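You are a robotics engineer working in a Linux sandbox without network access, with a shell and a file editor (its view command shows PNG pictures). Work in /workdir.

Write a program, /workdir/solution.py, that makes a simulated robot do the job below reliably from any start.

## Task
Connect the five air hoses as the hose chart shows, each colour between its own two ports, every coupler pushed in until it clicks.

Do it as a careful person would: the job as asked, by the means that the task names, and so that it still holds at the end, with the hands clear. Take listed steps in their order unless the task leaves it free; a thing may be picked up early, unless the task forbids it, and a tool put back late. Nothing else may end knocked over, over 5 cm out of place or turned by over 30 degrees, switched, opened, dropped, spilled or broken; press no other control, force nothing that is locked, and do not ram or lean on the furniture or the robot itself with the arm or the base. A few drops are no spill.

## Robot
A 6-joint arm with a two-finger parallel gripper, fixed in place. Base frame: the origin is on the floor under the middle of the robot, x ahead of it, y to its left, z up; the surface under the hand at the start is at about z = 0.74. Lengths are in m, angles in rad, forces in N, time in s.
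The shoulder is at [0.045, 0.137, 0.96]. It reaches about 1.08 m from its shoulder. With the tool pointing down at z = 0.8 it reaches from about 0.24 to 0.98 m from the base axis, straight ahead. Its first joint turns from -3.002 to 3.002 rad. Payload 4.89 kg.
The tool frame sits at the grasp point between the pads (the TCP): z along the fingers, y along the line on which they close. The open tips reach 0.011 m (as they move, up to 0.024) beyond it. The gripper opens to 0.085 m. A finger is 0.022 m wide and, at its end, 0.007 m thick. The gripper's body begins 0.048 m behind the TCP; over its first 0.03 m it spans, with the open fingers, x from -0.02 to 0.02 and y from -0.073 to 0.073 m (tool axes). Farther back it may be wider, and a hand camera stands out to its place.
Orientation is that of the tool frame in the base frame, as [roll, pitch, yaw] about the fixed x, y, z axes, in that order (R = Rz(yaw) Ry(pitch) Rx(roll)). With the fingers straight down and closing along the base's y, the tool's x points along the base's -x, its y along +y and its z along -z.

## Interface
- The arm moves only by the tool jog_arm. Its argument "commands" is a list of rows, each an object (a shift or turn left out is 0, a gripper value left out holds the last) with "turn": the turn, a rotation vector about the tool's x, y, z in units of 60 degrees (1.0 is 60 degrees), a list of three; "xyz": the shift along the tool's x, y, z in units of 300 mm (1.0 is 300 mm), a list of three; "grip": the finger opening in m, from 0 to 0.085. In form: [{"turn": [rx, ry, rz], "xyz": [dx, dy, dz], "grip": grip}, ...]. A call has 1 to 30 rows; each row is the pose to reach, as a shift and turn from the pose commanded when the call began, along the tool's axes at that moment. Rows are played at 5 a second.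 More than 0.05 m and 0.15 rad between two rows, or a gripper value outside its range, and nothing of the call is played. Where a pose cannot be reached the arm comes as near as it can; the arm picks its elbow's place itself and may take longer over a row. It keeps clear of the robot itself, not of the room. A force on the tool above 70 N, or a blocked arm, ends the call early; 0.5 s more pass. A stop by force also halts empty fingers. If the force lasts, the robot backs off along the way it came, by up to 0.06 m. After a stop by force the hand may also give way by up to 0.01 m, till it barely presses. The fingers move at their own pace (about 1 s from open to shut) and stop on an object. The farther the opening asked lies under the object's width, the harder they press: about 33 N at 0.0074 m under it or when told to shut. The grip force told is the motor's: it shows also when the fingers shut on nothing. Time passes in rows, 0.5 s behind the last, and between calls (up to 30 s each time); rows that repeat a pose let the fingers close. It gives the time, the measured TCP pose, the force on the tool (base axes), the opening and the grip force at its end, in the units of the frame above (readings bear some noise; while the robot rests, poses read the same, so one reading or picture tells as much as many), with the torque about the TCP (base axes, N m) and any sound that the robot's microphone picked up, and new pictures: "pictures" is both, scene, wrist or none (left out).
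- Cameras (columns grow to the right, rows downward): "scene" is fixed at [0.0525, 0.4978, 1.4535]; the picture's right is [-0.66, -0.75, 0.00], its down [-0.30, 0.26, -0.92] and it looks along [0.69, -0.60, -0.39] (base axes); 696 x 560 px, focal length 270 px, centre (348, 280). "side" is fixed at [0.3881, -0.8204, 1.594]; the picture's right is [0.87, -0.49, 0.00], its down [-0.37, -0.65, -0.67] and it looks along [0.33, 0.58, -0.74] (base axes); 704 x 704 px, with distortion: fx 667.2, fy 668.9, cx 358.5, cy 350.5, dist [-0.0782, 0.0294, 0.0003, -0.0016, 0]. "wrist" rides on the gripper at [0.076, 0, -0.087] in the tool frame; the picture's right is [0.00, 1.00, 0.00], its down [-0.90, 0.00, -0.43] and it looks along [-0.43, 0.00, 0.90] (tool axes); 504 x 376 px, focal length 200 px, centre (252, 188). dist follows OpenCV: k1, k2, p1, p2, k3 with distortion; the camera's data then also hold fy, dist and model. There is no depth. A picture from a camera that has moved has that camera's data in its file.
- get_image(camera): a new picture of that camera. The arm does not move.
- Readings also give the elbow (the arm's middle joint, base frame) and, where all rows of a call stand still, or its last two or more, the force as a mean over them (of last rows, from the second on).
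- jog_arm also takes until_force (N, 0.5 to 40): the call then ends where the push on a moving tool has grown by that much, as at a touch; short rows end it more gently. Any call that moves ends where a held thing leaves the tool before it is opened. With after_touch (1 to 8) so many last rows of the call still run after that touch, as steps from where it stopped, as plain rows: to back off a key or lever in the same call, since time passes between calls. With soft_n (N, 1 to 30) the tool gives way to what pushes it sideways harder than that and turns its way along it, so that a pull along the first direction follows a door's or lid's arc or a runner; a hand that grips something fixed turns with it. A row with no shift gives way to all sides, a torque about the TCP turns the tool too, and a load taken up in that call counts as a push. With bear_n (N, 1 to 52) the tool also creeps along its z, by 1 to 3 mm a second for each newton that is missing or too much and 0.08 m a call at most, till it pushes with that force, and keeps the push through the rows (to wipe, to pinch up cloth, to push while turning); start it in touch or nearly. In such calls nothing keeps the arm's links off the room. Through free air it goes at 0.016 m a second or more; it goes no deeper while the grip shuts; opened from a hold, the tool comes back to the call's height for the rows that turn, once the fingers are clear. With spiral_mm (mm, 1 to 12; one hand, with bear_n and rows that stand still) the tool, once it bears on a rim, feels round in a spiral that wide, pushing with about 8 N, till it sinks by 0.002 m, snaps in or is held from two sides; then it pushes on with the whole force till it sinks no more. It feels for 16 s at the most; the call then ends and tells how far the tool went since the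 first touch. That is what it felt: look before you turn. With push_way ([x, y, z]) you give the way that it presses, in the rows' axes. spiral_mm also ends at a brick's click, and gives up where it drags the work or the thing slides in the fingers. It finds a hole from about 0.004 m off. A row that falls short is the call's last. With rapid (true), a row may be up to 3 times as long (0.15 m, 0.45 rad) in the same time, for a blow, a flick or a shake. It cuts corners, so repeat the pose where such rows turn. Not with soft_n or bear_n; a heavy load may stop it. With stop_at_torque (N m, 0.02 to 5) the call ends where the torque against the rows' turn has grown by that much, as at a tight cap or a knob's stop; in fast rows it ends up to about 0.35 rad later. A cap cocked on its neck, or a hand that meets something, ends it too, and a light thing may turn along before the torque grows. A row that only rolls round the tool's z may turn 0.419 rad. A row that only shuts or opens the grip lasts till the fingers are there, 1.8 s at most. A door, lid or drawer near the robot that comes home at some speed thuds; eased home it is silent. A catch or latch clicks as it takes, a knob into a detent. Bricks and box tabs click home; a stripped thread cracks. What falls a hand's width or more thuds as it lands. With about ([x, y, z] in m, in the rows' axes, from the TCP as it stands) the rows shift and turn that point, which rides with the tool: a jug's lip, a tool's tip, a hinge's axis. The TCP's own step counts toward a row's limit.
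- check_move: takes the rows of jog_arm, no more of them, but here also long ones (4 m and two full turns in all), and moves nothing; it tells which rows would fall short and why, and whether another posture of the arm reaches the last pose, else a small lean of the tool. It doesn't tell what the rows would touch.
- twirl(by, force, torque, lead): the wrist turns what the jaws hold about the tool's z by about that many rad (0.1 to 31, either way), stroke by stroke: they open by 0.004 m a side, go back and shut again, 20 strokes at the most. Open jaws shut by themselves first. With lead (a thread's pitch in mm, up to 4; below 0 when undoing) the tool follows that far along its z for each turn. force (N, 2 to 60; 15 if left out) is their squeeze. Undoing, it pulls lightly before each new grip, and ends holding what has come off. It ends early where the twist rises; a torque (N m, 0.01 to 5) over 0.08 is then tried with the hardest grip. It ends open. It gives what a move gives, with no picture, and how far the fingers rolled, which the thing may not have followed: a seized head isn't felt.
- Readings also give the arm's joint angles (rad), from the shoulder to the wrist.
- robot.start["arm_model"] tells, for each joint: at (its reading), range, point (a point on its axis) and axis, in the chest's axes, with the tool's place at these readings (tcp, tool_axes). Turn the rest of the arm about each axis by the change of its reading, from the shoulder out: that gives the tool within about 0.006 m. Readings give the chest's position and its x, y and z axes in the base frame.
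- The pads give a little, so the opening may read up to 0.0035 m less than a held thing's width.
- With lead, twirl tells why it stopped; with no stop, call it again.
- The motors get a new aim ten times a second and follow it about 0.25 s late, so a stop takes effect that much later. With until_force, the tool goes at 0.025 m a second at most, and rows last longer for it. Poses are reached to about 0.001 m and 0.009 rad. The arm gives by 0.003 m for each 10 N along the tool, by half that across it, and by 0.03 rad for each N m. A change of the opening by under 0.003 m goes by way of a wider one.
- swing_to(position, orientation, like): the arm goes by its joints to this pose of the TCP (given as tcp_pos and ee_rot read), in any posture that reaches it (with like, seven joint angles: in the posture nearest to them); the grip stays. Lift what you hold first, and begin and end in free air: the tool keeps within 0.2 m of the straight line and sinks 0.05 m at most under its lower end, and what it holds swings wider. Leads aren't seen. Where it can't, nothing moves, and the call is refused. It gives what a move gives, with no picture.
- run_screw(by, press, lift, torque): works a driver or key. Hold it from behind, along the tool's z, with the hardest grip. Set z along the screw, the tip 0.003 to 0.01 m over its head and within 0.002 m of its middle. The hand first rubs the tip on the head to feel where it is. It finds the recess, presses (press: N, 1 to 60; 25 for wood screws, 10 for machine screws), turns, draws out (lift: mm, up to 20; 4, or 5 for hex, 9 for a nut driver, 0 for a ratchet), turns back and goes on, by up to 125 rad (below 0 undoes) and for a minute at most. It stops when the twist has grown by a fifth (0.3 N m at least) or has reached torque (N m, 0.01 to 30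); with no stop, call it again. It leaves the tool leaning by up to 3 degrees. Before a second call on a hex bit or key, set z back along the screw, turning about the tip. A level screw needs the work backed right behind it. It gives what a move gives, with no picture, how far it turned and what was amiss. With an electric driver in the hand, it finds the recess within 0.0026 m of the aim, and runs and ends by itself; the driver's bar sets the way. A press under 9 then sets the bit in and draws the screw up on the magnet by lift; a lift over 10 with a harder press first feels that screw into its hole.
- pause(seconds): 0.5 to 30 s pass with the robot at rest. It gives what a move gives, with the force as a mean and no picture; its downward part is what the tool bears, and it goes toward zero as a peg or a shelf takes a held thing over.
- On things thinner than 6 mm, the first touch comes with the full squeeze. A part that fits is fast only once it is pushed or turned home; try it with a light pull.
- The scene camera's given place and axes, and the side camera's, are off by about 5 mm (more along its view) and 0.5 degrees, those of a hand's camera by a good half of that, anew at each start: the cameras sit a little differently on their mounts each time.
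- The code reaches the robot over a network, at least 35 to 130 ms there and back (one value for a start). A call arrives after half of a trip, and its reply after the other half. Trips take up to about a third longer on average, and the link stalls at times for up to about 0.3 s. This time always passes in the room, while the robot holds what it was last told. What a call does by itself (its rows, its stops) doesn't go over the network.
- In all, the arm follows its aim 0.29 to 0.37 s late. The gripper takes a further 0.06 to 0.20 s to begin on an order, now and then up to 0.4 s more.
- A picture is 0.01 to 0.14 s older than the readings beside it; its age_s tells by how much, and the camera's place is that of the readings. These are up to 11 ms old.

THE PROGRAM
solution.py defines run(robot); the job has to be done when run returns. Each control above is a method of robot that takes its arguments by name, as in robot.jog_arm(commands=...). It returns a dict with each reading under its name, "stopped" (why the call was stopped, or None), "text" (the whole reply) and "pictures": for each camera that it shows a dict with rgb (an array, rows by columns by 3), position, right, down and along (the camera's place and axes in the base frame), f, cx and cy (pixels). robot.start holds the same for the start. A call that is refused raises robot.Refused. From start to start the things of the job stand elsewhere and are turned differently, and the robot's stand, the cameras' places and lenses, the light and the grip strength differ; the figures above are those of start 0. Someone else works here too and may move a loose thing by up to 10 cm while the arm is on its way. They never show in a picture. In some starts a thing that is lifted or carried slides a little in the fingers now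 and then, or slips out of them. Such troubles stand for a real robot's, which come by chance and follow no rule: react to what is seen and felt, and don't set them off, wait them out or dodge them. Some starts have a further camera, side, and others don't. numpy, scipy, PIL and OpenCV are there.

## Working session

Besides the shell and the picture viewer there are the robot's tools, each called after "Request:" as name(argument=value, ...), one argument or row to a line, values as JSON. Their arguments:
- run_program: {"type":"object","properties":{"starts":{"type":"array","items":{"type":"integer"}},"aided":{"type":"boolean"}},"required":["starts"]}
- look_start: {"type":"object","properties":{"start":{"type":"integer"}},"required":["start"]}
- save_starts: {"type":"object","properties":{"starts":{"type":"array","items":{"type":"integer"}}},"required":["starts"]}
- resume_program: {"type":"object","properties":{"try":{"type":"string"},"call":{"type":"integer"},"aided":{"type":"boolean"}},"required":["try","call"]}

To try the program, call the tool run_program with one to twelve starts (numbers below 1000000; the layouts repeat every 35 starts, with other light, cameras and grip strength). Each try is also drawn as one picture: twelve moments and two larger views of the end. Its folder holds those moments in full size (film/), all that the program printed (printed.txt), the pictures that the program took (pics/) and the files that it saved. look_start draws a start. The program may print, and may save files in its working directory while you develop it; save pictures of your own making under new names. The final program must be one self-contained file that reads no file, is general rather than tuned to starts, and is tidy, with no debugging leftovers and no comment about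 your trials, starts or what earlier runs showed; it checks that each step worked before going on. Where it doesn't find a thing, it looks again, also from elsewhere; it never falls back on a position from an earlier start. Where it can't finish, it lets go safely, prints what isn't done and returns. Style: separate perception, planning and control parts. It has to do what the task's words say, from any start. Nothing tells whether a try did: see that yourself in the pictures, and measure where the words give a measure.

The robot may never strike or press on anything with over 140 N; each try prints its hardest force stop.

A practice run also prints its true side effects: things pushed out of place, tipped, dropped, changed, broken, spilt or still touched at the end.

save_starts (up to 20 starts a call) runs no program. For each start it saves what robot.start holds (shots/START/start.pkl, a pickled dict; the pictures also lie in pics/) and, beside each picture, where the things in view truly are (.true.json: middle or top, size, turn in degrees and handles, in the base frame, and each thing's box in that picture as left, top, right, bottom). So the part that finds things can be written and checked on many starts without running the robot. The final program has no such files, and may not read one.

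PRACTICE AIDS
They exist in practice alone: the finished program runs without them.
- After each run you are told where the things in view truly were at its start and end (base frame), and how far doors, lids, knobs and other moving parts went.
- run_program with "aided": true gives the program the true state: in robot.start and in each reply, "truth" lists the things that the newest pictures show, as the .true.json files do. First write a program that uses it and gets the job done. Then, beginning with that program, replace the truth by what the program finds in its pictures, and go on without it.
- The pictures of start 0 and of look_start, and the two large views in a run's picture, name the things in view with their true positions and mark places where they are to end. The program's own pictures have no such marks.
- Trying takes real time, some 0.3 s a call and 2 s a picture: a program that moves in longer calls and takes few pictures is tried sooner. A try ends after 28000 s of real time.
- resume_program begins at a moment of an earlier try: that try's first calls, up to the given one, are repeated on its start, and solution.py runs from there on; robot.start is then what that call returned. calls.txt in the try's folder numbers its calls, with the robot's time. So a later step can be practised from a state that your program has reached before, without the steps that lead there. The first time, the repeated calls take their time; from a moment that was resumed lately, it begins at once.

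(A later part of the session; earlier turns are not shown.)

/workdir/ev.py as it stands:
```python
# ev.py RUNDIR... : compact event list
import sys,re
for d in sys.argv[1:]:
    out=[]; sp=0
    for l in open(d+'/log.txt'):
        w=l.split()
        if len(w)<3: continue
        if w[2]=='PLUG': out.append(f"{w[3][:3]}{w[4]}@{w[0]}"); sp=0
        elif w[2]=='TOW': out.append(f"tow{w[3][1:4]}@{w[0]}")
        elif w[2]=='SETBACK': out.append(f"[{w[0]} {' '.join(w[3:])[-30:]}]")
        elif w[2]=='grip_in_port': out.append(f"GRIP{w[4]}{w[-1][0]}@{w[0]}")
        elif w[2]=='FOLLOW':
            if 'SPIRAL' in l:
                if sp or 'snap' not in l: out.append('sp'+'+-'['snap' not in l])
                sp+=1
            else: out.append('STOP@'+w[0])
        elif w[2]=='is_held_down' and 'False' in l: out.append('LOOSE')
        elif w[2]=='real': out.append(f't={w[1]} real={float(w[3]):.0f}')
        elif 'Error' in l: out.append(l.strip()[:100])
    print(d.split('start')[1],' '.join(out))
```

Request:
run_program(
  starts=[176,178,179,181,183,184,186,187,188,189,191,192],
  aided=true,
)

```text
start 176: the program ran to its end; ended at 1242 s after 698 calls; force stops 0; side effects: none; picture: runs/018_start176/film.png
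truly, at the start (base frame, m): blue hose middle [0.585, -0.02, 0.744]; blue coupler middle [0.56, 0.132, 0.747], turned -175.0 degrees; blue coupler middle [0.601, -0.172, 0.747], turned -178.0 degrees; red hose middle [0.844, -0.12, 0.745]; red coupler middle [0.863, 0.086, 0.747], turned 156.0 degrees; red coupler middle [0.86, -0.327, 0.748], turned -84.0 degrees; yellow hose middle [0.782, -0.217, 0.743]; yellow coupler middle [0.747, 0.075, 0.747], turned -176.0 degrees; yellow coupler middle [0.814, -0.509, 0.747], turned -176.0 degrees; green hose middle [0.556, -0.238, 0.744]; green coupler middle [0.507, -0.063, 0.747], turned -161.0 degrees; green coupler middle [0.57, -0.42, 0.747], turned 176.0 degrees; black hose middle [0.85, -0.288, 0.744]; black coupler middle [0.868, -0.091, 0.747], turned 164.0 degrees; black coupler middle [0.85, -0.487, 0.747], turned -179.0 degrees
truly, at the end (base frame, m): blue hose middle [0.69, -0.091, 0.886]; blue coupler middle [0.676, -0.05, 0.805], turned 0.0 degrees; blue coupler middle [0.677, -0.118, 0.805], turned 147.0 degrees; red hose middle [0.703, -0.057, 0.896]; red coupler middle [0.677, 0.06, 0.805], turned -89.0 degrees; red coupler middle [0.676, -0.154, 0.805], turned -131.0 degrees; yellow hose middle [0.654, -0.028, 0.808]; yellow coupler middle [0.676, -0.226, 0.805], turned 2.0 degrees; yellow coupler middle [0.676, 0.17, 0.805], turned -136.0 degrees; green hose middle [0.697, -0.273, 0.894]; green coupler middle [0.677, -0.19, 0.805], turned 1.0 degrees; green coupler middle [0.677, -0.335, 0.805], turned 134.0 degrees; black hose middle [0.687, -0.363, 0.901]; black coupler middle [0.676, -0.262, 0.805], turned 0.0 degrees; black coupler middle [0.676, -0.445, 0.805], turned 134.0 degrees

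start 178: the program ran to its end; ended at 1296 s after 697 calls; force stops 0; side effects: none; picture: runs/018_start178/film.png
truly, at the start (base frame, m): blue hose middle [0.551, -0.11, 0.744]; blue coupler middle [0.534, 0.042, 0.747], turned -173.0 degrees; blue coupler middle [0.567, -0.263, 0.747], turned -173.0 degrees; red hose middle [0.779, -0.178, 0.746]; red coupler middle [0.792, 0.028, 0.747], turned 162.0 degrees; red coupler middle [0.825, -0.375, 0.748], turned -64.0 degrees; yellow hose middle [0.716, -0.213, 0.744]; yellow coupler middle [0.68, 0.077, 0.747], turned -178.0 degrees; yellow coupler middle [0.806, -0.487, 0.747], turned -113.0 degrees; green hose middle [0.488, -0.369, 0.744]; green coupler middle [0.454, -0.189, 0.747], turned -170.0 degrees; green coupler middle [0.519, -0.55, 0.747], turned -170.0 degrees; black hose middle [0.744, -0.407, 0.743]; black coupler middle [0.787, -0.214, 0.747], turned 84.0 degrees; black coupler middle [0.706, -0.602, 0.747], turned 166.0 degrees
truly, at the end (base frame, m): blue hose middle [0.641, -0.192, 0.887]; blue coupler middle [0.626, -0.15, 0.805], turned 0.0 degrees; blue coupler middle [0.627, -0.218, 0.806], turned 136.0 degrees; red hose middle [0.66, -0.154, 0.891]; red coupler middle [0.627, -0.04, 0.805], turned 180.0 degrees; red coupler middle [0.627, -0.254, 0.805], turned -43.0 degrees; yellow hose middle [0.636, -0.114, 0.915]; yellow coupler middle [0.627, -0.326, 0.805], turned -89.0 degrees; yellow coupler middle [0.627, 0.07, 0.805], turned -45.0 degrees; green hose middle [0.647, -0.371, 0.894]; green coupler middle [0.627, -0.29, 0.805], turned 1.0 degrees; green coupler middle [0.627, -0.435, 0.805], turned 149.0 degrees; black hose middle [0.638,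 -0.463, 0.902]; black coupler middle [0.627, -0.362, 0.805], turned -134.0 degrees; black coupler middle [0.627, -0.545, 0.805], turned -101.0 degrees

start 179: the program ran to its end; ended at 907 s after 534 calls; force stops 0; side effects: none; picture: runs/018_start179/film.png
truly, at the start (base frame, m): blue hose middle [0.611, -0.224, 0.745]; blue coupler middle [0.66, -0.078, 0.747], turned 155.0 degrees; blue coupler middle [0.557, -0.368, 0.748], turned -112.0 degrees; red hose middle [0.791, -0.178, 0.752]; red coupler middle [0.806, 0.029, 0.747], turned -5.0 degrees; red coupler middle [0.764, -0.384, 0.749], turned 163.0 degrees; yellow hose middle [0.838, -0.168, 0.743]; yellow coupler middle [0.863, 0.122, 0.747], turned -179.0 degrees; yellow coupler middle [0.79, -0.457, 0.747], turned 176.0 degrees; green hose middle [0.573, -0.247, 0.744]; green coupler middle [0.57, -0.064, 0.747], turned 179.0 degrees; green coupler middle [0.575, -0.431, 0.747], turned 177.0 degrees; black hose middle [0.824, -0.239, 0.745]; black coupler middle [0.788, -0.044, 0.747], turned -176.0 degrees; black coupler middle [0.855, -0.435, 0.747], turned -177.0 degrees
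truly, at the end (base frame, m): blue hose middle [0.735, -0.143, 0.888]; blue coupler middle [0.726, -0.1, 0.805], turned -4.0 degrees; blue coupler middle [0.727, -0.168, 0.805], turned 132.0 degrees; red hose middle [0.788, -0.183, 0.751]; red coupler middle [0.8, 0.025, 0.747], turned -3.0 degrees; red coupler middle [0.765, -0.389, 0.749], turned 163.0 degrees; yellow hose middle [0.789, 0.116, 0.743]; yellow coupler middle [0.653, 0.348, 0.747], turned -121.0 degrees; yellow coupler middle [0.81, -0.171, 0.747], turned 178.0 degrees; green hose middle [0.745, -0.322, 0.895]; green coupler middle [0.727, -0.24, 0.805], turned 0.0 degrees; green coupler middle [0.727, -0.385, 0.805], turned 135.0 degrees; black hose middle [0.736, -0.413, 0.901]; black coupler middle [0.727, -0.312, 0.805], turned 44.0 degrees; black coupler middle [0.727, -0.495, 0.805], turned 90.0 degrees; hose chart middle [1.023, -0.188, 0.873], turned -93.0 degrees
ABORT

start 181: the program ran to its end; ended at 1020 s after 581 calls; force stops 0; side effects: red hose a on the floor; red hose b on the floor; picture: runs/018_start181/film.png
truly, at the start (base frame, m): blue hose middle [0.425, -0.186, 0.744]; blue coupler middle [0.439, -0.033, 0.747], turned 175.0 degrees; blue coupler middle [0.41, -0.339, 0.747], turned 175.0 degrees; red hose middle [0.718, -0.184, 0.751]; red coupler middle [0.735, 0.022, 0.747], turned 173.0 degrees; red coupler middle [0.722, -0.392, 0.747], turned 1.0 degrees; yellow hose middle [0.706, -0.238, 0.744]; yellow coupler middle [0.675, 0.048, 0.747], turned 173.0 degrees; yellow coupler middle [0.788, -0.518, 0.747], turned 12.0 degrees; green hose middle [0.475, -0.264, 0.744]; green coupler middle [0.537, -0.092, 0.747], turned 160.0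 degrees; green coupler middle [0.411, -0.436, 0.747], turned 160.0 degrees; black hose middle [0.689, -0.329, 0.747]; black coupler middle [0.753, -0.142, 0.747], turned -25.0 degrees; black coupler middle [0.645, -0.523, 0.747], turned 174.0 degrees
truly, at the end (base frame, m): blue hose middle [0.594, -0.127, 0.885]; blue coupler middle [0.576, -0.1, 0.805], turned -25.0 degrees; blue coupler middle [0.577, -0.168, 0.805], turned 180.0 degrees; red hose middle [0.565, 0.564, 0.006]; red coupler middle [0.712, 0.476, 0.007], turned -107.0 degrees; yellow hose middle [0.624, -0.065, 0.897]; yellow coupler middle [0.577, -0.276, 0.805], turned 1.0 degrees; yellow coupler middle [0.577, 0.12, 0.805], turned -135.0 degrees; green hose middle [0.611, -0.309, 0.888]; green coupler middle [0.577, -0.24, 0.805], turned -3.0 degrees; green coupler middle [0.577, -0.385, 0.805], turned -180.0 degrees; black hose middle [0.597, -0.412, 0.896]; black coupler middle [0.577, -0.312, 0.805], turned 89.0 degrees; black coupler middle [0.577, -0.495, 0.805], turned 47.0 degrees
Not done: the red hose is not connected to KICKER B.
Not done: the red hose is not connected to VALVE 1.

start 183: the program ran to its end; ended at 1167 s after 649 calls; force stops 0; side effects: none; picture: runs/018_start183/film.png
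truly, at the start (base frame, m): blue hose middle [0.594, -0.095, 0.744]; blue coupler middle [0.565, 0.056, 0.747], turned -169.0 degrees; blue coupler middle [0.622, -0.246, 0.747], turned -169.0 degrees; red hose middle [0.877, -0.184, 0.743]; red coupler middle [0.875, 0.024, 0.747], turned 178.0 degrees; red coupler middle [0.878, -0.393, 0.747], turned 178.0 degrees; yellow hose middle [0.8, -0.203, 0.743]; yellow coupler middle [0.827, 0.089, 0.747], turned 173.0 degrees; yellow coupler middle [0.771, -0.495, 0.747], turned 173.0 degrees; green hose middle [0.548, -0.297, 0.744]; green coupler middle [0.545, -0.113, 0.747], turned -179.0 degrees; green coupler middle [0.55, -0.48, 0.747], turned -180.0 degrees; black hose middle [0.842, -0.276, 0.743]; black coupler middle [0.863, -0.078, 0.747], turned 172.0 degrees; black coupler middle [0.819, -0.473, 0.747], turned 172.0 degrees
truly, at the end (base frame, m): blue hose middle [0.686, -0.142, 0.887]; blue coupler middle [0.676, -0.1, 0.805], turned 0.0 degrees; blue coupler middle [0.677, -0.168, 0.805], turned 140.0 degrees; red hose middle [0.706, -0.111, 0.89]; red coupler middle [0.677, 0.01, 0.805], turned -1.0 degrees; red coupler middle [0.677, -0.204, 0.805], turned 138.0 degrees; yellow hose middle [0.655, -0.078, 0.808]; yellow coupler middle [0.676, -0.276, 0.805], turned 1.0 degrees; yellow coupler middle [0.677, 0.12, 0.805], turned -135.0 degrees; green hose middle [0.694, -0.322, 0.896]; green coupler middle [0.677, -0.24, 0.805], turned 1.0 degrees; green coupler middle [0.677, -0.385, 0.805], turned 150.0 degrees; black hose middle [0.68, -0.413, 0.902]; black coupler middle [0.677, -0.312, 0.805], turned 89.0 degrees; black coupler middle [0.676, -0.495, 0.805], turned 16.0 degrees

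start 184: the program ran to its end; ended at 1622 s after 870 calls; force stops 0; side effects: none; picture: runs/018_start184/film.png
truly, at the start (base frame, m): blue hose middle [0.572, -0.214, 0.746]; blue coupler middle [0.516, -0.072, 0.747], turned -102.0 degrees; blue coupler middle [0.612, -0.363, 0.747], turned -160.0 degrees; red hose middle [0.788, -0.208, 0.743]; red coupler middle [0.803, -0.001, 0.747], turned 175.0 degrees; red coupler middle [0.735, -0.408, 0.747], turned 152.0 degrees; yellow hose middle [0.807, -0.199, 0.743]; yellow coupler middle [0.837, 0.093, 0.747], turned 172.0 degrees; yellow coupler middle [0.743, -0.484, 0.747], turned 157.0 degrees; green hose middle [0.563, -0.225, 0.744]; green coupler middle [0.582, -0.043, 0.747], turned 177.0 degrees; green coupler middle [0.54, -0.407, 0.747], turned 175.0 degrees; black hose middle [0.823, -0.391, 0.744]; black coupler middle [0.886, -0.203, 0.747], turned 158.0 degrees; black coupler middle [0.758, -0.579, 0.747], turned 158.0 degrees
truly, at the end (base frame, m): blue hose middle [0.693, -0.138, 0.886]; blue coupler middle [0.676, -0.1, 0.805], turned 0.0 degrees; blue coupler middle [0.677, -0.168, 0.805], turned -179.0 degrees; red hose middle [0.683, -0.109, 0.893]; red coupler middle [0.677, -0.204, 0.805], turned -180.0 degrees; red coupler middle [0.677, 0.01, 0.805], turned 43.0 degrees; yellow hose middle [0.675, -0.095, 0.862]; yellow coupler middle [0.677, 0.12, 0.805], turned 0.0 degrees; yellow coupler middle [0.677, -0.276, 0.805], turned 135.0 degrees; green hose middle [0.697, -0.323, 0.894]; green coupler middle [0.677, -0.24, 0.805], turned 1.0 degrees; green coupler middle [0.677, -0.385, 0.805], turned 134.0 degrees; black hose middle [0.685, -0.414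, 0.901]; black coupler middle [0.677, -0.312, 0.805], turned 45.0 degrees; black coupler middle [0.677, -0.495, 0.805], turned 72.0 degrees

start 186: the program ran to its end; ended at 1226 s after 712 calls; force stops 0; side effects: none; picture: runs/018_start186/film.png
truly, at the start (base frame, m): blue hose middle [0.62, -0.117, 0.746]; blue coupler middle [0.571, 0.028, 0.747], turned -170.0 degrees; blue coupler middle [0.676, -0.261, 0.748], turned -69.0 degrees; red hose middle [0.905, -0.07, 0.743]; red coupler middle [0.911, 0.135, 0.747], turned 165.0 degrees; red coupler middle [0.947, -0.272, 0.747], turned -166.0 degrees; yellow hose middle [0.812, -0.098, 0.743]; yellow coupler middle [0.785, 0.195, 0.747], turned -180.0 degrees; yellow coupler middle [0.837, -0.39, 0.747], turned 179.0 degrees; green hose middle [0.638, -0.191, 0.744]; green coupler middle [0.634, -0.008, 0.747], turned -177.0 degrees; green coupler middle [0.632, -0.374, 0.747], turned 180.0 degrees; black hose middle [0.81, -0.343, 0.745]; black coupler middle [0.847, -0.149, 0.748], turned -111.0 degrees; black coupler middle [0.798, -0.541, 0.747], turned 172.0 degrees
truly, at the end (base frame, m): blue hose middle [0.74, -0.093, 0.887]; blue coupler middle [0.726, -0.05, 0.805], turned -1.0 degrees; blue coupler middle [0.727, -0.118, 0.805], turned 123.0 degrees; red hose middle [0.75, -0.059, 0.897]; red coupler middle [0.727, 0.06, 0.805], turned -1.0 degrees; red coupler middle [0.727, -0.154, 0.805], turned 139.0 degrees; yellow hose middle [0.72, -0.023, 0.843]; yellow coupler middle [0.726, -0.226, 0.805], turned 0.0 degrees; yellow coupler middle [0.727, 0.17, 0.805], turned -170.0 degrees; green hose middle [0.743, -0.273, 0.895]; green coupler middle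 [0.727, -0.19, 0.805], turned 0.0 degrees; green coupler middle [0.727, -0.335, 0.805], turned 139.0 degrees; black hose middle [0.735, -0.362, 0.902]; black coupler middle [0.727, -0.262, 0.805], turned -134.0 degrees; black coupler middle [0.726, -0.445, 0.805], turned -106.0 degrees

start 187: the program ran to its end; ended at 1306 s after 724 calls; force stops 0; side effects: none; picture: runs/018_start187/film.png
truly, at the start (base frame, m): blue hose middle [0.641, -0.239, 0.744]; blue coupler middle [0.623, -0.086, 0.747], turned -173.0 degrees; blue coupler middle [0.658, -0.391, 0.747], turned -173.0 degrees; red hose middle [0.84, -0.155, 0.745]; red coupler middle [0.861, 0.052, 0.747], turned 117.0 degrees; red coupler middle [0.792, -0.357, 0.748], turned -173.0 degrees; yellow hose middle [0.832, -0.264, 0.743]; yellow coupler middle [0.822, 0.029, 0.747], turned 177.0 degrees; yellow coupler middle [0.84, -0.558, 0.747], turned 178.0 degrees; green hose middle [0.586, -0.353, 0.744]; green coupler middle [0.617, -0.172, 0.747], turned 170.0 degrees; green coupler middle [0.553, -0.534, 0.747], turned 170.0 degrees; black hose middle [0.81, -0.424, 0.743]; black coupler middle [0.783, -0.227, 0.747], turned -178.0 degrees; black coupler middle [0.835, -0.621, 0.747], turned -175.0 degrees
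truly, at the end (base frame, m): blue hose middle [0.736, -0.187, 0.888]; blue coupler middle [0.726, -0.15, 0.805], turned 1.0 degrees; blue coupler middle [0.727, -0.218, 0.805], turned 166.0 degrees; red hose middle [0.745, -0.158, 0.899]; red coupler middle [0.727, -0.04, 0.805], turned 0.0 degrees; red coupler middle [0.727, -0.254, 0.805], turned 137.0 degrees; yellow hose middle [0.705, -0.128, 0.807]; yellow coupler middle [0.727, -0.326, 0.805], turned 1.0 degrees; yellow coupler middle [0.727, 0.07, 0.805], turned -135.0 degrees; green hose middle [0.747, -0.372, 0.895]; green coupler middle [0.727, -0.29, 0.805], turned 1.0 degrees; green coupler middle [0.727, -0.435, 0.805], turned 140.0 degrees; black hose middle [0.735, -0.463, 0.901]; black coupler middle [0.727, -0.362, 0.805], turned 91.0 degrees; black coupler middle [0.727, -0.545, 0.805], turned 44.0 degrees

start 188: the program ran to its end; ended at 1158 s after 643 calls; force stops 0; side effects: none; picture: runs/018_start188/film.png
truly, at the start (base frame, m): blue hose middle [0.574, -0.1, 0.744]; blue coupler middle [0.53, 0.047, 0.747], turned -163.0 degrees; blue coupler middle [0.617, -0.248, 0.747], turned -163.0 degrees; red hose middle [0.816, -0.185, 0.743]; red coupler middle [0.83, 0.023, 0.747], turned 174.0 degrees; red coupler middle [0.778, -0.389, 0.747], turned 160.0 degrees; yellow hose middle [0.753, -0.25, 0.743]; yellow coupler middle [0.743, 0.043, 0.747], turned 180.0 degrees; yellow coupler middle [0.76, -0.544, 0.747], turned -180.0 degrees; green hose middle [0.608, -0.399, 0.744]; green coupler middle [0.564, -0.221, 0.747], turned -166.0 degrees; green coupler middle [0.656, -0.576, 0.748], turned -76.0 degrees; black hose middle [0.815, -0.287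, 0.744]; black coupler middle [0.851, -0.092, 0.747], turned 164.0 degrees; black coupler middle [0.779, -0.482, 0.747], turned 167.0 degrees
truly, at the end (base frame, m): blue hose middle [0.688, -0.143, 0.887]; blue coupler middle [0.676, -0.1, 0.805], turned 0.0 degrees; blue coupler middle [0.677, -0.168, 0.805], turned 119.0 degrees; red hose middle [0.696, -0.108, 0.899]; red coupler middle [0.677, 0.01, 0.805], turned 44.0 degrees; red coupler middle [0.677, -0.204, 0.805], turned 93.0 degrees; yellow hose middle [0.654, -0.078, 0.807]; yellow coupler middle [0.677, -0.276, 0.805], turned 1.0 degrees; yellow coupler middle [0.677, 0.12, 0.805], turned -136.0 degrees; green hose middle [0.694, -0.322, 0.896]; green coupler middle [0.677, -0.24, 0.805], turned 0.0 degrees; green coupler middle [0.677, -0.385, 0.805], turned 140.0 degrees; black hose middle [0.683, -0.412, 0.901]; black coupler middle [0.677, -0.312, 0.805], turned 135.0 degrees; black coupler middle [0.677, -0.495, 0.805], turned -8.0 degrees

start 189: the program ran to its end; ended at 1343 s after 734 calls; force stops 0; side effects: none; picture: runs/018_start189/film.png
truly, at the start (base frame, m): blue hose middle [0.655, -0.062, 0.744]; blue coupler middle [0.631, 0.089, 0.747], turned -170.0 degrees; blue coupler middle [0.678, -0.214, 0.747], turned -170.0 degrees; red hose middle [0.856, -0.165, 0.743]; red coupler middle [0.876, 0.042, 0.747], turned 172.0 degrees; red coupler middle [0.835, -0.373, 0.747], turned 172.0 degrees; yellow hose middle [0.804, -0.294, 0.743]; yellow coupler middle [0.818, -0.002, 0.747], turned 174.0 degrees; yellow coupler middle [0.741, -0.579, 0.747], turned 160.0 degrees; green hose middle [0.598, -0.202, 0.744]; green coupler middle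 [0.589, -0.018, 0.747], turned -178.0 degrees; green coupler middle [0.606, -0.385, 0.747], turned -178.0 degrees; black hose middle [0.868, -0.387, 0.743]; black coupler middle [0.866, -0.188, 0.747], turned 178.0 degrees; black coupler middle [0.869, -0.585, 0.747], turned 179.0 degrees
truly, at the end (base frame, m): blue hose middle [0.736, -0.143, 0.887]; blue coupler middle [0.726, -0.1, 0.805], turned 0.0 degrees; blue coupler middle [0.727, -0.168, 0.805], turned 117.0 degrees; red hose middle [0.748, -0.109, 0.897]; red coupler middle [0.727, 0.01, 0.805], turned 0.0 degrees; red coupler middle [0.727, -0.204, 0.805], turned 138.0 degrees; yellow hose middle [0.705, -0.078, 0.808]; yellow coupler middle [0.727, -0.276, 0.805], turned 1.0 degrees; yellow coupler middle [0.727, 0.12, 0.805], turned -135.0 degrees; green hose middle [0.747, -0.323, 0.894]; green coupler middle [0.727, -0.24, 0.805], turned 0.0 degrees; green coupler middle [0.727, -0.385, 0.805], turned 138.0 degrees; black hose middle [0.737, -0.415, 0.901]; black coupler middle [0.727, -0.312, 0.805], turned 0.0 degrees; black coupler middle [0.727, -0.495, 0.805], turned 110.0 degrees

start 191: the program ran to its end; ended at 1151 s after 684 calls; force stops 0; side effects: none; picture: runs/018_start191/film.png
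truly, at the start (base frame, m): blue hose middle [0.647, -0.218, 0.744]; blue coupler middle [0.646, -0.065, 0.747], turned -179.0 degrees; blue coupler middle [0.647, -0.372, 0.747], turned -179.0 degrees; red hose middle [0.84, -0.301, 0.743]; red coupler middle [0.839, -0.093, 0.747], turned 174.0 degrees; red coupler middle [0.868, -0.507, 0.747], turned -170.0 degrees; yellow hose middle [0.794, -0.282, 0.743]; yellow coupler middle [0.791, 0.011, 0.747], turned 178.0 degrees; yellow coupler middle [0.796, -0.576, 0.747], turned 179.0 degrees; green hose middle [0.613, -0.44, 0.744]; green coupler middle [0.555, -0.266, 0.747], turned -162.0 degrees; green coupler middle [0.668, -0.615, 0.747], turned -162.0 degrees; black hose middle [0.84, -0.446, 0.746]; black coupler middle [0.88, -0.252, 0.748], turned 170.0 degrees; black coupler middle [0.827, -0.642, 0.748], turned 5.0 degrees
truly, at the end (base frame, m): blue hose middle [0.741, -0.242, 0.886]; blue coupler middle [0.726, -0.2, 0.805], turned 0.0 degrees; blue coupler middle [0.727, -0.268, 0.805], turned 132.0 degrees; red hose middle [0.756, -0.212, 0.889]; red coupler middle [0.727, -0.09, 0.805], turned -45.0 degrees; red coupler middle [0.727, -0.304, 0.805], turned -178.0 degrees; yellow hose middle [0.747, -0.156, 0.897]; yellow coupler middle [0.727, -0.376, 0.805], turned -1.0 degrees; yellow coupler middle [0.726, 0.02, 0.805], turned -136.0 degrees; green hose middle [0.751, -0.423, 0.892]; green coupler middle [0.727, -0.34, 0.805], turned -1.0 degrees; green coupler middle [0.727, -0.485, 0.805], turned 138.0 degrees; black hose middle [0.741, -0.515, 0.9]; black coupler middle [0.727, -0.412, 0.805], turned -45.0 degrees; black coupler middle [0.727, -0.595, 0.805], turned 134.0 degrees

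start 192: the program ran to its end; ended at 1285 s after 731 calls; force stops 0; side effects: none; picture: runs/018_start192/film.png
truly, at the start (base frame, m): blue hose middle [0.605, -0.093, 0.744]; blue coupler middle [0.545, 0.049, 0.747], turned -156.0 degrees; blue coupler middle [0.665, -0.234, 0.747], turned -156.0 degrees; red hose middle [0.951, -0.183, 0.743]; red coupler middle [0.934, 0.025, 0.747], turned -178.0 degrees; red coupler middle [0.967, -0.391, 0.747], turned -178.0 degrees; yellow hose middle [0.871, -0.168, 0.744]; yellow coupler middle [0.81, 0.119, 0.747], turned -165.0 degrees; yellow coupler middle [0.935, -0.454, 0.747], turned -174.0 degrees; green hose middle [0.584, -0.237, 0.744]; green coupler middle [0.578, -0.053, 0.747], turned -179.0 degrees; green coupler middle [0.587, -0.42, 0.747], turned -179.0 degrees; black hose middle [0.868, -0.318, 0.743]; black coupler middle [0.916, -0.126, 0.747], turned 167.0 degrees; black coupler middle [0.824, -0.512, 0.747], turned 169.0 degrees
truly, at the end (base frame, m): blue hose middle [0.741, -0.091, 0.887]; blue coupler middle [0.726, -0.05, 0.805], turned 0.0 degrees; blue coupler middle [0.727, -0.118, 0.805], turned 164.0 degrees; red hose middle [0.755, -0.059, 0.894]; red coupler middle [0.727, 0.06, 0.805], turned -89.0 degrees; red coupler middle [0.727, -0.154, 0.805], turned -131.0 degrees; yellow hose middle [0.747, -0.008, 0.906]; yellow coupler middle [0.726, -0.226, 0.805], turned 0.0 degrees; yellow coupler middle [0.727, 0.17, 0.805], turned -137.0 degrees; green hose middle [0.751, -0.272, 0.892]; green coupler middle [0.727, -0.19, 0.805], turned 0.0 degrees; green coupler middle [0.727, -0.335, 0.805], turned 146.0 degrees; black hose middle [0.738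, -0.363, 0.9]; black coupler middle [0.727, -0.262, 0.805], turned 45.0 degrees; black coupler middle [0.726, -0.445, 0.805], turned 91.0 degrees
```

```bash
cd /workdir; python3 ev.py runs/018_start* | cut -c1-700; grep -h "lines\|TOW\|SETB" runs/018_start179/log.txt | cut -c1-250; grep -h "lines\|TOW\|SETB" runs/018_start181/log.txt | cut -c1-250 | head -12
```

```text
176 towyel@42 towred@76 towbla@109 blu2@166 blu3@200 gre5@265 gre8@302 bla7@369 bla9@409 red1@478 [505 there is no way to the coupler] GRIP1T@527 red1@535 red4@572 yel6@632 yel0@671 t=1241 real=1740
178 towyel@42 towbla@76 blu2@137 blu3@174 sp- towred@221 gre5@277 gre8@313 bla7@375 bla9@414 red1@484 [511 there is no way to the coupler] GRIP1T@533 red1@541 red4@580 yel6@644 yel0@681 t=1291 real=1848
179 towyel@42 towbla@75 blu2@136 blu3@171 gre5@236 gre8@275 bla7@344 bla9@381 [422 no coupler can be gripped] [444 no coupler can be gripped] [466 no coupler can be gripped] [488 no coupler can be gripped] [510 no coupler can be gripped] [532 no coupler can be gripped] t=902 real=1293
181 towyel@42 towred@76 towbla@109 blu3@165 blu2@202 gre8@261 gre5@300 bla7@362 bla9@398 [431 a hose cannot be got at] [450 a hose cannot be got at] [469 a hose cannot be got at] yel6@515 yel0@552 t=1020 real=1475
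183 towyel@42 towred@76 towbla@109 blu2@166 blu3@205 gre5@263 gre8@298 bla7@360 bla9@403 red1@473 red4@523 yel6@587 yel0@620 t=1167 real=1634
184 towyel@42 towred@76 STOP@86 towred@111 towred@144 towbla@177 blu2@235 blu3@270 gre5@333 gre8@368 bla7@433 bla9@467 red4@529 [555 there is no way to the coupler] GRIP4T@577 red4@585 [612 there is no way to the coupler] GRIP4T@634 red4@642 [669 there is no way to the coupler] GRIP4T@691 red4@699 red1@734 yel0@797 sp- sp+ yel6@841 t=1622 real=2343
186 towyel@42 towred@75 towbla@108 blu2@166 blu3@212 gre5@275 gre8@314 bla7@381 bla9@421 red1@484 red4@520 yel6@582 [613 there is no way to the coupler] GRIP6T@635 yel6@644 yel0@681 t=1226 real=1794
187 towyel@42 towred@76 towbla@108 blu2@166 blu3@211 gre5@277 gre8@321 [375 r is not where it was expected] towbla@394 bla7@452 bla9@489 red1@551 red4@588 yel6@651 yel0@686 t=1306 real=1792
188 towyel@42 towred@76 towbla@109 blu2@167 blu3@206 gre5@269 gre8@306 bla7@377 bla9@416 red1@482 red4@517 yel6@579 yel0@616 t=1158 real=1660
189 towyel@42 STOP@51 towyel@76 towred@110 towbla@143 blu2@201 blu3@238 gre5@302 gre8@341 bla7@405 bla9@444 red1@506 [533 there is no way to the coupler] GRIP1T@555 red1@563 red4@600 yel6@664 yel0@703 t=1343 real=1852
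191 towyel@42 towred@76 towbla@110 blu2@168 blu3@204 gre5@278 gre8@321 bla7@384 bla9@435 red1@508 red4@545 yel6@609 yel0@653 t=1151 real=1688
192 [39 a hose cannot be got at] towyel@61 towred@95 towbla@129 blu2@186 blu3@225 gre5@287 gre8@326 bla7@392 bla9@430 red1@499 [528 there is no way to the coupler] GRIP1T@550 red1@558 red4@599 yel6@663 yel0@700 t=1285 real=1850
39 53 lines 6 ('blu', 330, [497, -173], [197, -63]) ('red', 440, [510, 38], [84, 83]) ('yel', 630, [592, 65], [-17, 137]) ('gre', 395, [176, -154], [559, -156]) ('bla', 435, [153, 62], [570, 131])
42 59 TOW [yellow T(0.30 [ 42.4 137.1   0. ] z-1.00 to P([-200.   -31.1   29.1]))]
72 121 lines 6 ('blu', 330, [496, -172], [196, -64]) ('red', 445, [516, 38], [84, 73]) ('yel', 625, [-237, -88], [300, 88]) ('gre', 400, [172, -156], [559, -150]) ('bla', 430, [156, 57], [566, 130])
75 128 TOW [black T(0.90 [327.4  96.    0. ] z-1.00 to P([-54.2 135.   29.1]))]
106 200 lines 6 ('blu', 335, [498, -173], [194, -62]) ('red', 450, [525, 38], [88, 78]) ('yel', 630, [-238, -87], [303, 85]) ('gre', 395, [176, -162], [558, -156]) ('bla', 440, [187, 120], [-238, 129])
206 371 lines 6 ('red', 450, [525, 37], [90, 76]) ('yel', 625, [-239, -88], [299, 84]) ('gre', 395, [176, -155], [560, -152]) ('bla', 440, [187, 119], [-239, 129])
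312 539 lines 6 ('red', 450, [524, 38], [87, 75]) ('yel', 630, [-238, -88], [302, 84]) ('bla', 435, [187, 119], [-234, 129])
419 717 lines 6 ('red', 445, [522, 38], [91, 72]) ('yel', 625, [-239, -88], [298, 84])
422 723 SETBACK no coupler can be gripped
441 751 lines 6 ('red', 445, [523, 38], [91, 71]) ('yel', 625, [-239, -89], [298, 84])
444 757 SETBACK no coupler can be gripped
463 788 lines 6 ('red', 445, [521, 38], [89, 76]) ('yel', 625, [-238, -88], [298, 84])
466 794 SETBACK no coupler can be gripped
485 825 lines 6 ('red', 445, [524, 38], [92, 72]) ('yel', 625, [-239, -88], [299, 84])
488 831 SETBACK no coupler can be gripped
507 863 lines 6 ('red', 445, [522, 39], [89, 74]) ('yel', 625, [-239, -88], [299, 84])
510 868 SETBACK no coupler can be gripped
529 897 lines 6 ('red', 445, [518, 39], [88, 81]) ('yel', 625, [-238, -88], [298, 85])
532 902 SETBACK no coupler can be gripped
39 54 lines 6 ('blu', 335, [470, -175], [149, -137]) ('red', 450, [524, 147], [86, 162]) ('yel', 635, [55, 101], [654, 216]) ('gre', 405, [566, -169], [200, -39]) ('bla', 435, [659, 67], [253, 181])
42 60 TOW [yellow T(0.30 [112.1  91.7   0. ] z-1.00 to P([-200.   -32.    29.1]))]
73 126 lines 6 ('blu', 335, [466, -169], [147, -136]) ('red', 455, [513, 139], [78, 164]) ('yel', 630, [-237, -86], [302, 144]) ('gre', 400, [567, -172], [204, -40]) ('bla', 435, [621, 72], [203, 139])
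76 133 TOW [red T(0.30 [134.5 147.3   0. ] z-1.00 to P([-181.3   60.    29.1]))]
106 196 lines 6 ('blu', 330, [466, -168], [150, -136]) ('red', 455, [-250, 60], [186, 105]) ('yel', 630, [-244, -86], [297, 150]) ('gre', 400, [567, -169], [202, -40]) ('bla', 435, [532, 72], [114, 118])
109 203 TOW [black T(0.55 [214.2  80.2   0. ] z-1.00 to P([-123.5  135.    29.1]))]
139 271 lines 6 ('blu', 335, [467, -174], [146, -139]) ('red', 370, [-343, -9], [-205, 187]) ('yel', 635, [-243, -86], [302, 145]) ('gre', 400, [564, -172], [201, -40]) ('bla', 430, [184, 80], [-225, 131])
235 438 lines 6 ('red', 370, [-343, -10], [-205, 188]) ('yel', 635, [-239, -89], [301, 145]) ('gre', 400, [567, -173], [204, -40]) ('bla', 430, [184, 79], [-226, 131])
335 607 lines 6 ('red', 370, [-343, -10], [-204, 186]) ('yel', 635, [-241, -90], [299, 145]) ('bla', 435, [187, 80], [-228, 130])
431 779 lines 6 ('yel', 635, [-241, -90], [300, 143])
431 779 SETBACK a hose cannot be got at
450 803 lines 6 ('yel', 635, [-239, -88], [303, 143])
```

```bash
cd /workdir; for s in 176 178 184 186 189 192; do grep -h -B4 "no way to the coupler" runs/018_start$s/log.txt | grep "grasps\|route" | cut -c1-200 | sed "s/^/$s /"; done; grep -h "grasps C(red" runs/018_start{176,183,188,191}/log.txt | tail -8 | cut -c1-200;  grep -h -B3 -A4 "FOLLOW {" runs/018_start{184,189}/log.txt | cut -c1-260; head -8 runs/018_start192/log.txt | cut -c1-250; awk '$1>=345 && $1<=395' runs/018_start187/log.txt | cut -c1-250; python3 mo.py 179:72,106 181:106,139 184:73,108 189:39,73
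```

```text
176 505 885 grasps C(red [ 440.8 -118.2    7.5] [ 0.83 -0.55  0.  ] 0.94) []
178 511 925 grasps C(red [ 432.1 -128.4    7.5] [ 0.77 -0.63  0.  ] 0.94) []
184 555 1029 grasps C(red [ 40.1 -45.9   7.5] [-1.  0.  0.] 0.93) []
184 612 1142 grasps C(red [ 40.1 -48.3   7.5] [-1.   -0.03  0.  ] 0.91) []
184 669 1253 grasps C(red [ 40.6 -68.3   7.5] [-0.98 -0.19  0.  ] 0.93) []
186 613 1045 grasps C(yellow [-38.3 -52.4   7.5] [-1.    0.03  0.  ] 0.98) []
189 533 977 grasps C(red [ 430.3 -124.8    7.5] [ 0.8  -0.59  0.  ] 0.95) []
192 528 909 grasps C(red [ 447.  -112.6    7.5] [ 0.86 -0.52  0.  ] 0.94) []
453 812 grasps C(red [-269.    55.3    7.5] [-1.    0.09  0.  ] 0.78) [G(0.05 w0.028 z[-0.64  0.06 -0.77] yz0.00)]
453 812 grasps C(red [168.3 144.4   7.5] [0.88 0.48 0.  ] 0.80) [G(0.05 w0.028 z[ 0.56  0.31 -0.77] yz0.00)]
465 837 grasps C(red [-268.5   54.7    7.5] [-1.    0.07  0.  ] 0.93) [G(0.05 w0.028 z[-0.64  0.05 -0.77] yz-0.00)]
507 915 grasps C(red [ 431.8 -121.9    7.5] [ 0.83 -0.56  0.  ] 0.95) [G(1.02 w0.028 z[ 0.48 -0.18 -0.86] yz-0.14)]
479 795 grasps C(red [-258.2   66.7    7.5] [-0.98  0.18  0.  ] 0.78) [G(0.05 w0.028 z[-0.63  0.12 -0.77] yz0.00)]
479 795 grasps C(red [164.7 151.    7.5] [0.79 0.61 0.  ] 0.80) [G(0.05 w0.028 z[ 0.51  0.39 -0.77] yz0.00)]
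491 819 grasps C(red [-258.3   65.8    7.5] [-0.98  0.17  0.  ] 0.93) [G(0.05 w0.028 z[-0.63  0.11 -0.77] yz0.00)]
535 895 grasps C(red [ 443.4 -111.5    7.5] [ 0.87 -0.5   0.  ] 0.95) [G(1.00 w0.028 z[ 0.49 -0.14 -0.86] yz-0.14)]
79 136 hose_offset  -> [-0.001   0.0002  0.    ] 
83 142     shift [[ 0.      0.     -0.0112]] P([304.2 112.7  24.2]) F [0.2 0.2 1.5] open 0.0179 clicks 0 
84 144     set_grip [0.0000] P([304.2 112.6  24.2]) F [0.1 0.2 0.1] open 0.004 clicks 0 
86 172 FOLLOW {'until_force': 12} wrist_force: [-0.4, 1.4, 3.4] | opening: 0.004 | stopped in row 5: the force on the tool changed by as much as was asked; the commanded pose now lies on the row's line, as far along as the tool got
87 173     shift [[ 0.      0.     -0.0136]] P([-45.1  61.4  42.8]) F [-1.4 -0.1  3.4] open 0.004 clicks 0 stopped in row 2: the force on the tool changed by as much a
88 175     set_grip [0.0280] P([-45.2  61.4  42.9]) F [-0.2  0.   0.7] open 0.0284 clicks 0 
89 176     shift [[0.   0.   0.05]] P([-44.8  60.3  91.6]) F [0.3 0.  0. ] open 0.0284 clicks 0 
108 202 lines 6 ('blu', 330, [186, -163], [486, -61]) ('red', 325, [188, 54], [-126, 66]) ('yel', 635, [-248, -77], [310, 153]) ('gre', 395, [538, -137], [157, -90]) ('bla', 435, [716, 81], [314, 218])
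--
45 68 hose_offset  -> [-0.0025  0.0003  0.    ] 
49 74     shift [[ 0.      0.     -0.0112]] P([164.   87.3  24.3]) F [0.1 0.3 0.2] open 0.0174 clicks 0 
50 76     set_grip [0.0000] P([164.   87.3  24.3]) F [-0.   0.1  0. ] open 0.0041 clicks 0 
51 82 FOLLOW {'until_force': 12} wrist_force: [-0.7, -6.7, -1.7] | opening: 0.0041 | stopped in row 9: the force on the tool changed by as much as was asked; the commanded pose now lies on the row's line, as far along as the tool got
52 85     shift [[ 0.      0.     -0.0609]] P([108.1 111.3  29. ]) F [-1.1 -0.2 -0.3] open 0.0041 clicks 0 
53 87     set_grip [0.0280] P([108.1 111.3  29. ]) F [0.2 0.1 0.1] open 0.028 clicks 0 
54 88     shift [[0.   0.   0.05]] P([107.9 108.7  79.4]) F [-0.1 -0.4  0. ] open 0.028 clicks 0 
73 117 lines 6 ('blu', 335, [21, -95], [340, -48]) ('red', 450, [501, 113], [65, 154]) ('yel', 630, [664, 57], [54, 117]) ('gre', 395, [130, -133], [512, -117]) ('bla', 435, [296, 140], [720, 145])
39 56 lines 6 ('blu', 330, [112, -180], [409, -65]) ('red', 455, [134, 208], [572, 247]) ('yel', 640, [34, 81], [639, 214]) ('gre', 395, [215, -148], [597, -140]) ('bla', 440, [697, 95], [284, 192])
39 56 SETBACK a hose cannot be got at
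58 82 lines 6 ('blu', 330, [113, -181], [410, -64]) ('red', 450, [136, 211], [570, 246]) ('yel', 640, [34, 82], [640, 214]) ('gre', 400, [213, -148], [602, -139]) ('bla', 435, [696, 96], [286, 194])
61 87 TOW [yellow T(0.30 [91.4 91.9  0. ] z-1.00 to P([-200.   -31.7   29.1]))]
64 95 hose_offset  -> [-0.001  -0.0001  0.    ] 
68 100     shift [[ 0.      0.     -0.0112]] P([90.4 90.5 24.4]) F [ 0.  -0.7  1.1] open 0.0176 clicks 0 
69 103     set_grip [0.0000] P([90.4 90.8 24.3]) F [-0.2  1.3  2.3] open 0.0036 clicks 0 
72 126     set_grip [0.0280] P([-200.4  -32.3   28.7]) F [ 0.2 -0.1  0. ] open 0.0275 clicks 0 
363 649 lines 6 ('red', 450, [-241, 63], [192, 74]) ('yel', 625, [-240, -89], [294, 107]) ('bla', 445, [-185, -1], [187, 192])
363 649 grasps C(black [-189.3   -8.     7.5] [-0.68 -0.73  0.  ] 1.00) [G(0.32 w0.028 z[-0.39 -0.32 -0.86] yz0.07)]
363 649 grasps C(black [193.6 191.2   7.5] [0.98 0.19 0.  ] 0.67) [G(0.10 w0.028 z[ 0.63  0.12 -0.77] yz-0.00)]
375 673 free_couplers  -> [] 5s
375 673 SETBACK the coupler is not where it was expected
394 707 lines 6 ('red', 445, [-239, 65], [192, 73]) ('yel', 620, [-239, -88], [292, 109]) ('bla', 440, [-181, 1], [185, 191])
394 707 grasps C(black [-185.9   -5.4    7.5] [-0.69 -0.73  0.  ] 1.00) [G(0.62 w0.028 z[-0.34 -0.36 -0.87] yz0.00)]
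394 707 grasps C(black [193.7 192.1   7.5] [0.98 0.21 0.  ] 0.69) [G(0.12 w0.028 z[ 0.63  0.13 -0.77] yz-0.00)]
394 707 TOW [black T(0.75 [-82.2 108.1   0. ] z-1.00 to P([ -75.4 -140.    29.1]))]
```

View /workdir/v/a.png

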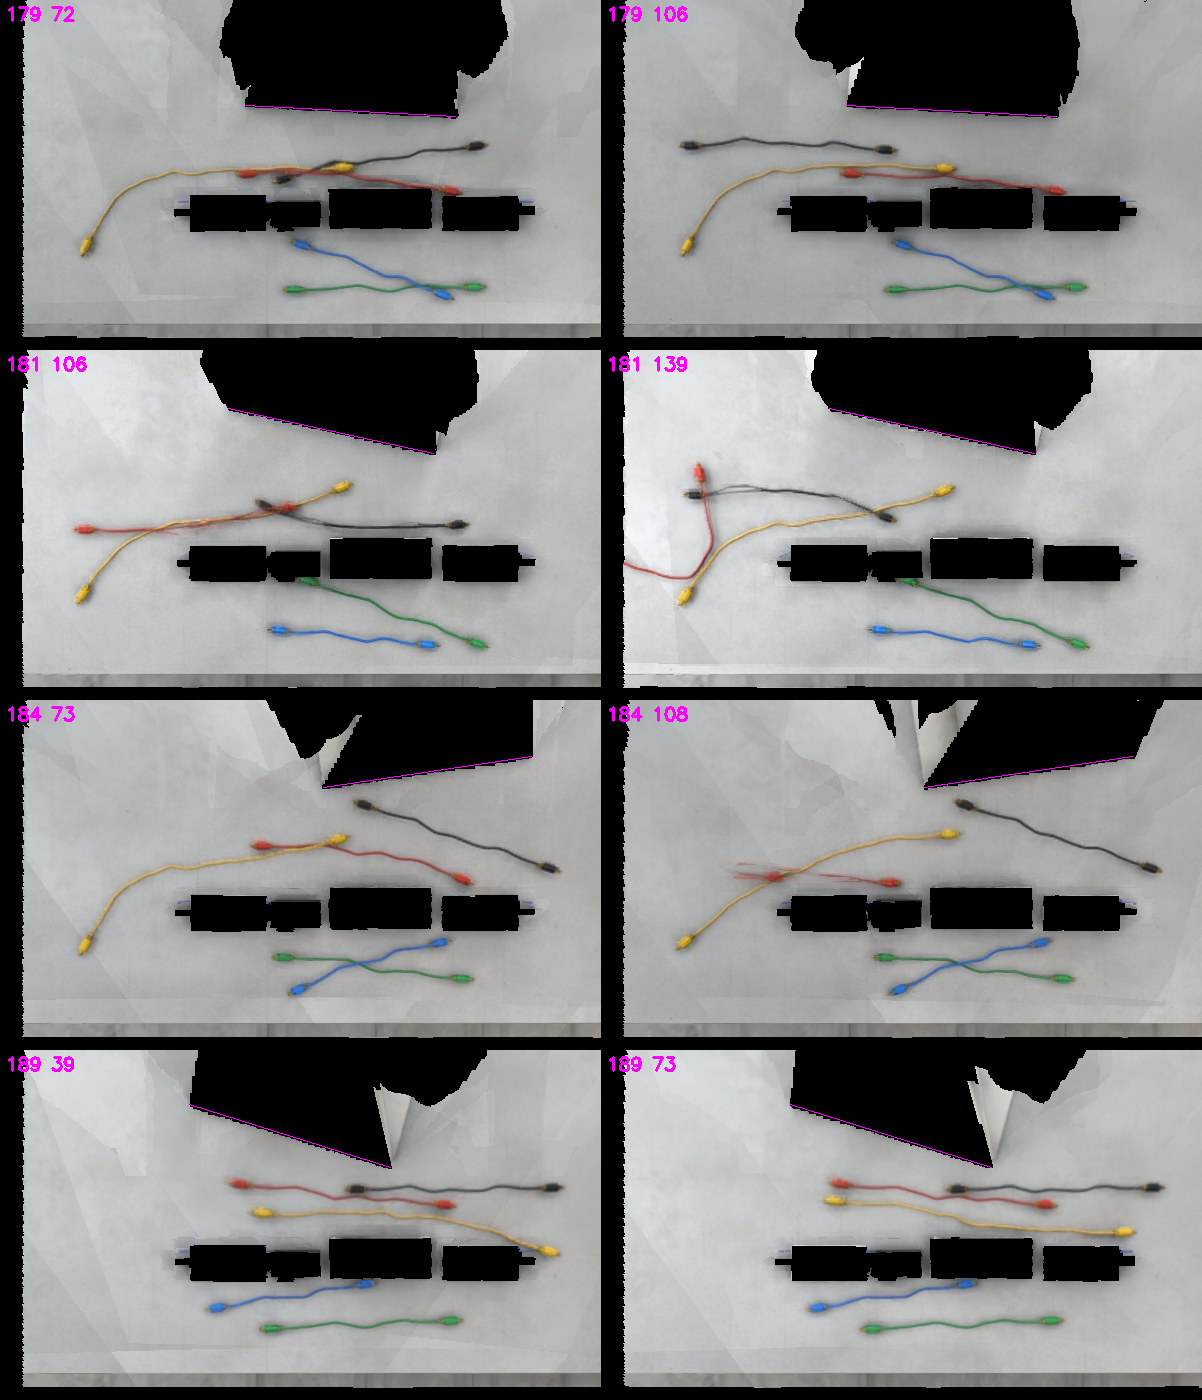

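```bash
cd /workdir; cat > t18.py <<'E'
import re,glob,numpy as np,collections,sys
R=collections.defaultdict(list)
for d in sorted(sum((glob.glob(f'runs/{n}_start*') for n in sys.argv[1:]),[])):
    lay=None
    for l in open(d+'/log.txt'):
        m=re.search(r'LAY \[L\(\S+ p(\d) \[([^\]]*)\]',l)
        if m: lay=(int(m[1]),np.array(m[2].split(),float))
        m=re.search(r'grasps C\((\w+) \[([^\]]*)\] \[([^\]]*)\] [\d.]+\) \[(G\(([\d.]+))?',l)
        if m and lay:
            b,ax=[np.array(m[i].split(),float) for i in (2,3)]
            R[m[1],lay[0],int(lay[1][1])].append(f"{b[0]-lay[1][0]:.0f},{b[1]:.0f},{np.degrees(np.arctan2(ax[1],abs(ax[0]))):.0f}:{m[5]}"); lay=None
for c in sorted(R): print(c,*R[c])
E
python3 t18.py 014 018; grep -h "LAY\|grasps C(red" runs/018_start184/log.txt | sed -n '4,12p' | cut -c1-160;  grep -h "LAY\|grasps C(yel" runs/018_start184/log.txt | tail -5| cut -c1-160
```

```text
('black', 7, -105) 22,-91,-26:0.00 26,-80,-17:0.00 20,-88,-24:0.00 19,-90,-25:0.01 10,-103,-41:0.23 22,-94,-23:0.00 19,-100,-27:0.13 27,-68,-20:0.00 28,-88,-26:0.06 14,-88,-31:0.00 -16,-100,-27:0.48 18,-95,-29:0.13 17,-102,-29:0.13 29,-90,-27:0.13 16,-97,-30:0.13 20,-99,-31:0.13 17,-102,-29:0.00 27,-83,-14:0.00 10,-89,-29:0.00
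('blue', 2, -165) -33,-124,-43:0.01 -53,-130,-59:0.00 -47,-94,-57:0.46 -48,-81,-63:1.16 -49,-130,-56:0.00 -33,-80,-55:0.00 -44,-127,-51:0.00 -41,-125,-50:0.01
('blue', 2, -135) -36,-72,-54:0.37 -34,-68,-49:1.11 -27,-104,-43:0.01 -29,-111,-42:0.01
('blue', 2, -105) -18,-82,-47:0.00 -20,-81,-41:0.30 -11,-68,-40:0.22 -9,-79,-40:0.02 -18,-82,-48:0.00 -11,-85,-43:0.00 -13,-77,-44:0.03 -8,-77,-39:0.52 -9,-73,-41:0.13
('blue', 3, -105) 26,-60,-42:0.40
('green', 5, -105) -10,-105,-45:0.00 6,-86,-36:0.04 -65,-174,-69:0.00 -6,-104,-44:0.00 -11,-79,-44:0.10 4,-71,-35:0.24 7,-88,-36:0.04 4,-86,-37:0.04 7,-75,-35:0.23 13,-76,-33:0.12 7,-88,-36:0.04 4,-76,-36:0.14 6,-79,-36:0.09 11,-75,-33:0.15 11,-81,-35:0.11 10,-88,-34:0.07 8,-79,-35:0.15 8,-82,-35:0.09 10,-81,-33:0.10 2,-89,-39:0.02 8,-80,-36:0.10
('green', 8, -135) 11,-84,-35:0.12
('red', 1, -135) -1,-132,-39:1.03 4,-111,-23:0.61 -3,-119,-27:0.59 4,-113,-28:0.84 7,-127,-34:0.84 -3,-136,-38:0.90 16,-118,-34:None 19,-119,-33:1.02 8,-128,-39:None 7,-136,-40:1.01 8,-116,-31:0.95 12,-118,-30:0.90 14,-116,-32:1.02 7,-122,-34:1.02 6,-125,-36:None 13,-117,-31:0.97 19,-112,-30:1.00 22,-113,-31:None 14,-128,-35:0.95
('red', 4, -105) 31,-46,0:None 31,-48,-2:None 31,-68,-11:None 74,-161,-42:0.52
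('yellow', 0, -135) -61,-126,-7:0.05 -4,-135,-14:0.05
('yellow', 6, -105) -47,-69,7:0.05 -47,-96,-6:0.05 -51,-65,3:0.09 26,-80,-3:0.25 -48,-66,3:0.13 -50,-54,12:0.05 -48,-75,7:0.05 -41,-92,2:0.05 -50,-104,-13:0.13 -44,-80,-4:0.05 -43,-69,8:0.05 25,-52,2:None 31,-106,-12:0.24 -38,-86,3:0.05 -43,-68,7:0.05 -45,-74,6:0.05 -58,-64,3:0.13 -34,-112,-3:0.05
502 924 grasps C(red [-111.    98.4    7.5] [ 0.99  0.12 -0.  ] 1.00) [G(0.05 w0.028 z[ 0.64  0.08 -0.77] yz0.00)]
502 924 grasps C(red [163.3  40.    7.5] [1.   0.09 0.  ] 0.78) []
514 948 grasps C(red [-48.4  92.4   7.5] [ 1.   -0.03  0.  ] 0.93) [G(0.05 w0.028 z[ 0.64 -0.02 -0.77] yz0.00)]
521 971 LAY [L(0.00 p4 [   9.5 -105.     3. ])]
555 1029 grasps C(red [ 40.1 -45.9   7.5] [-1.  0.  0.] 0.93) []
574 1063 grasps C(red [ 40.3 -45.    7.5] [-1.  0.  0.] 0.87) []
579 1087 LAY [L(0.00 p4 [   9.5 -105.     3. ])]
612 1142 grasps C(red [ 40.1 -48.3   7.5] [-1.   -0.03  0.  ] 0.91) []
631 1173 grasps C(red [ 40.3 -47.7   7.5] [-1.   -0.04  0.  ] 0.86) []
767 1432 grasps C(yellow [-250.3  -78.6    7.5] [-0.8 -0.6  0. ] 0.96) [G(0.13 w0.028 z[-0.4  -0.3  -0.87] yz0.00)]
767 1432 grasps C(yellow [316.6 151.2   7.5] [1.   0.08 0.  ] 0.91) []
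779 1452 grasps C(yellow [-250.6  -79.     7.5] [-0.8 -0.6  0. ] 0.98) [G(0.13 w0.028 z[-0.4  -0.3  -0.87] yz0.00)]
788 1468 LAY [L(0.39 p0 [ 459. -135.    3.])]
833 1556 grasps C(yellow [ 455.3 -134.6    7.5] [ 0.97 -0.25  0.  ] 0.98) [G(0.05 w0.028 z[ 0.62 -0.16 -0.77] yz0.00)]
```

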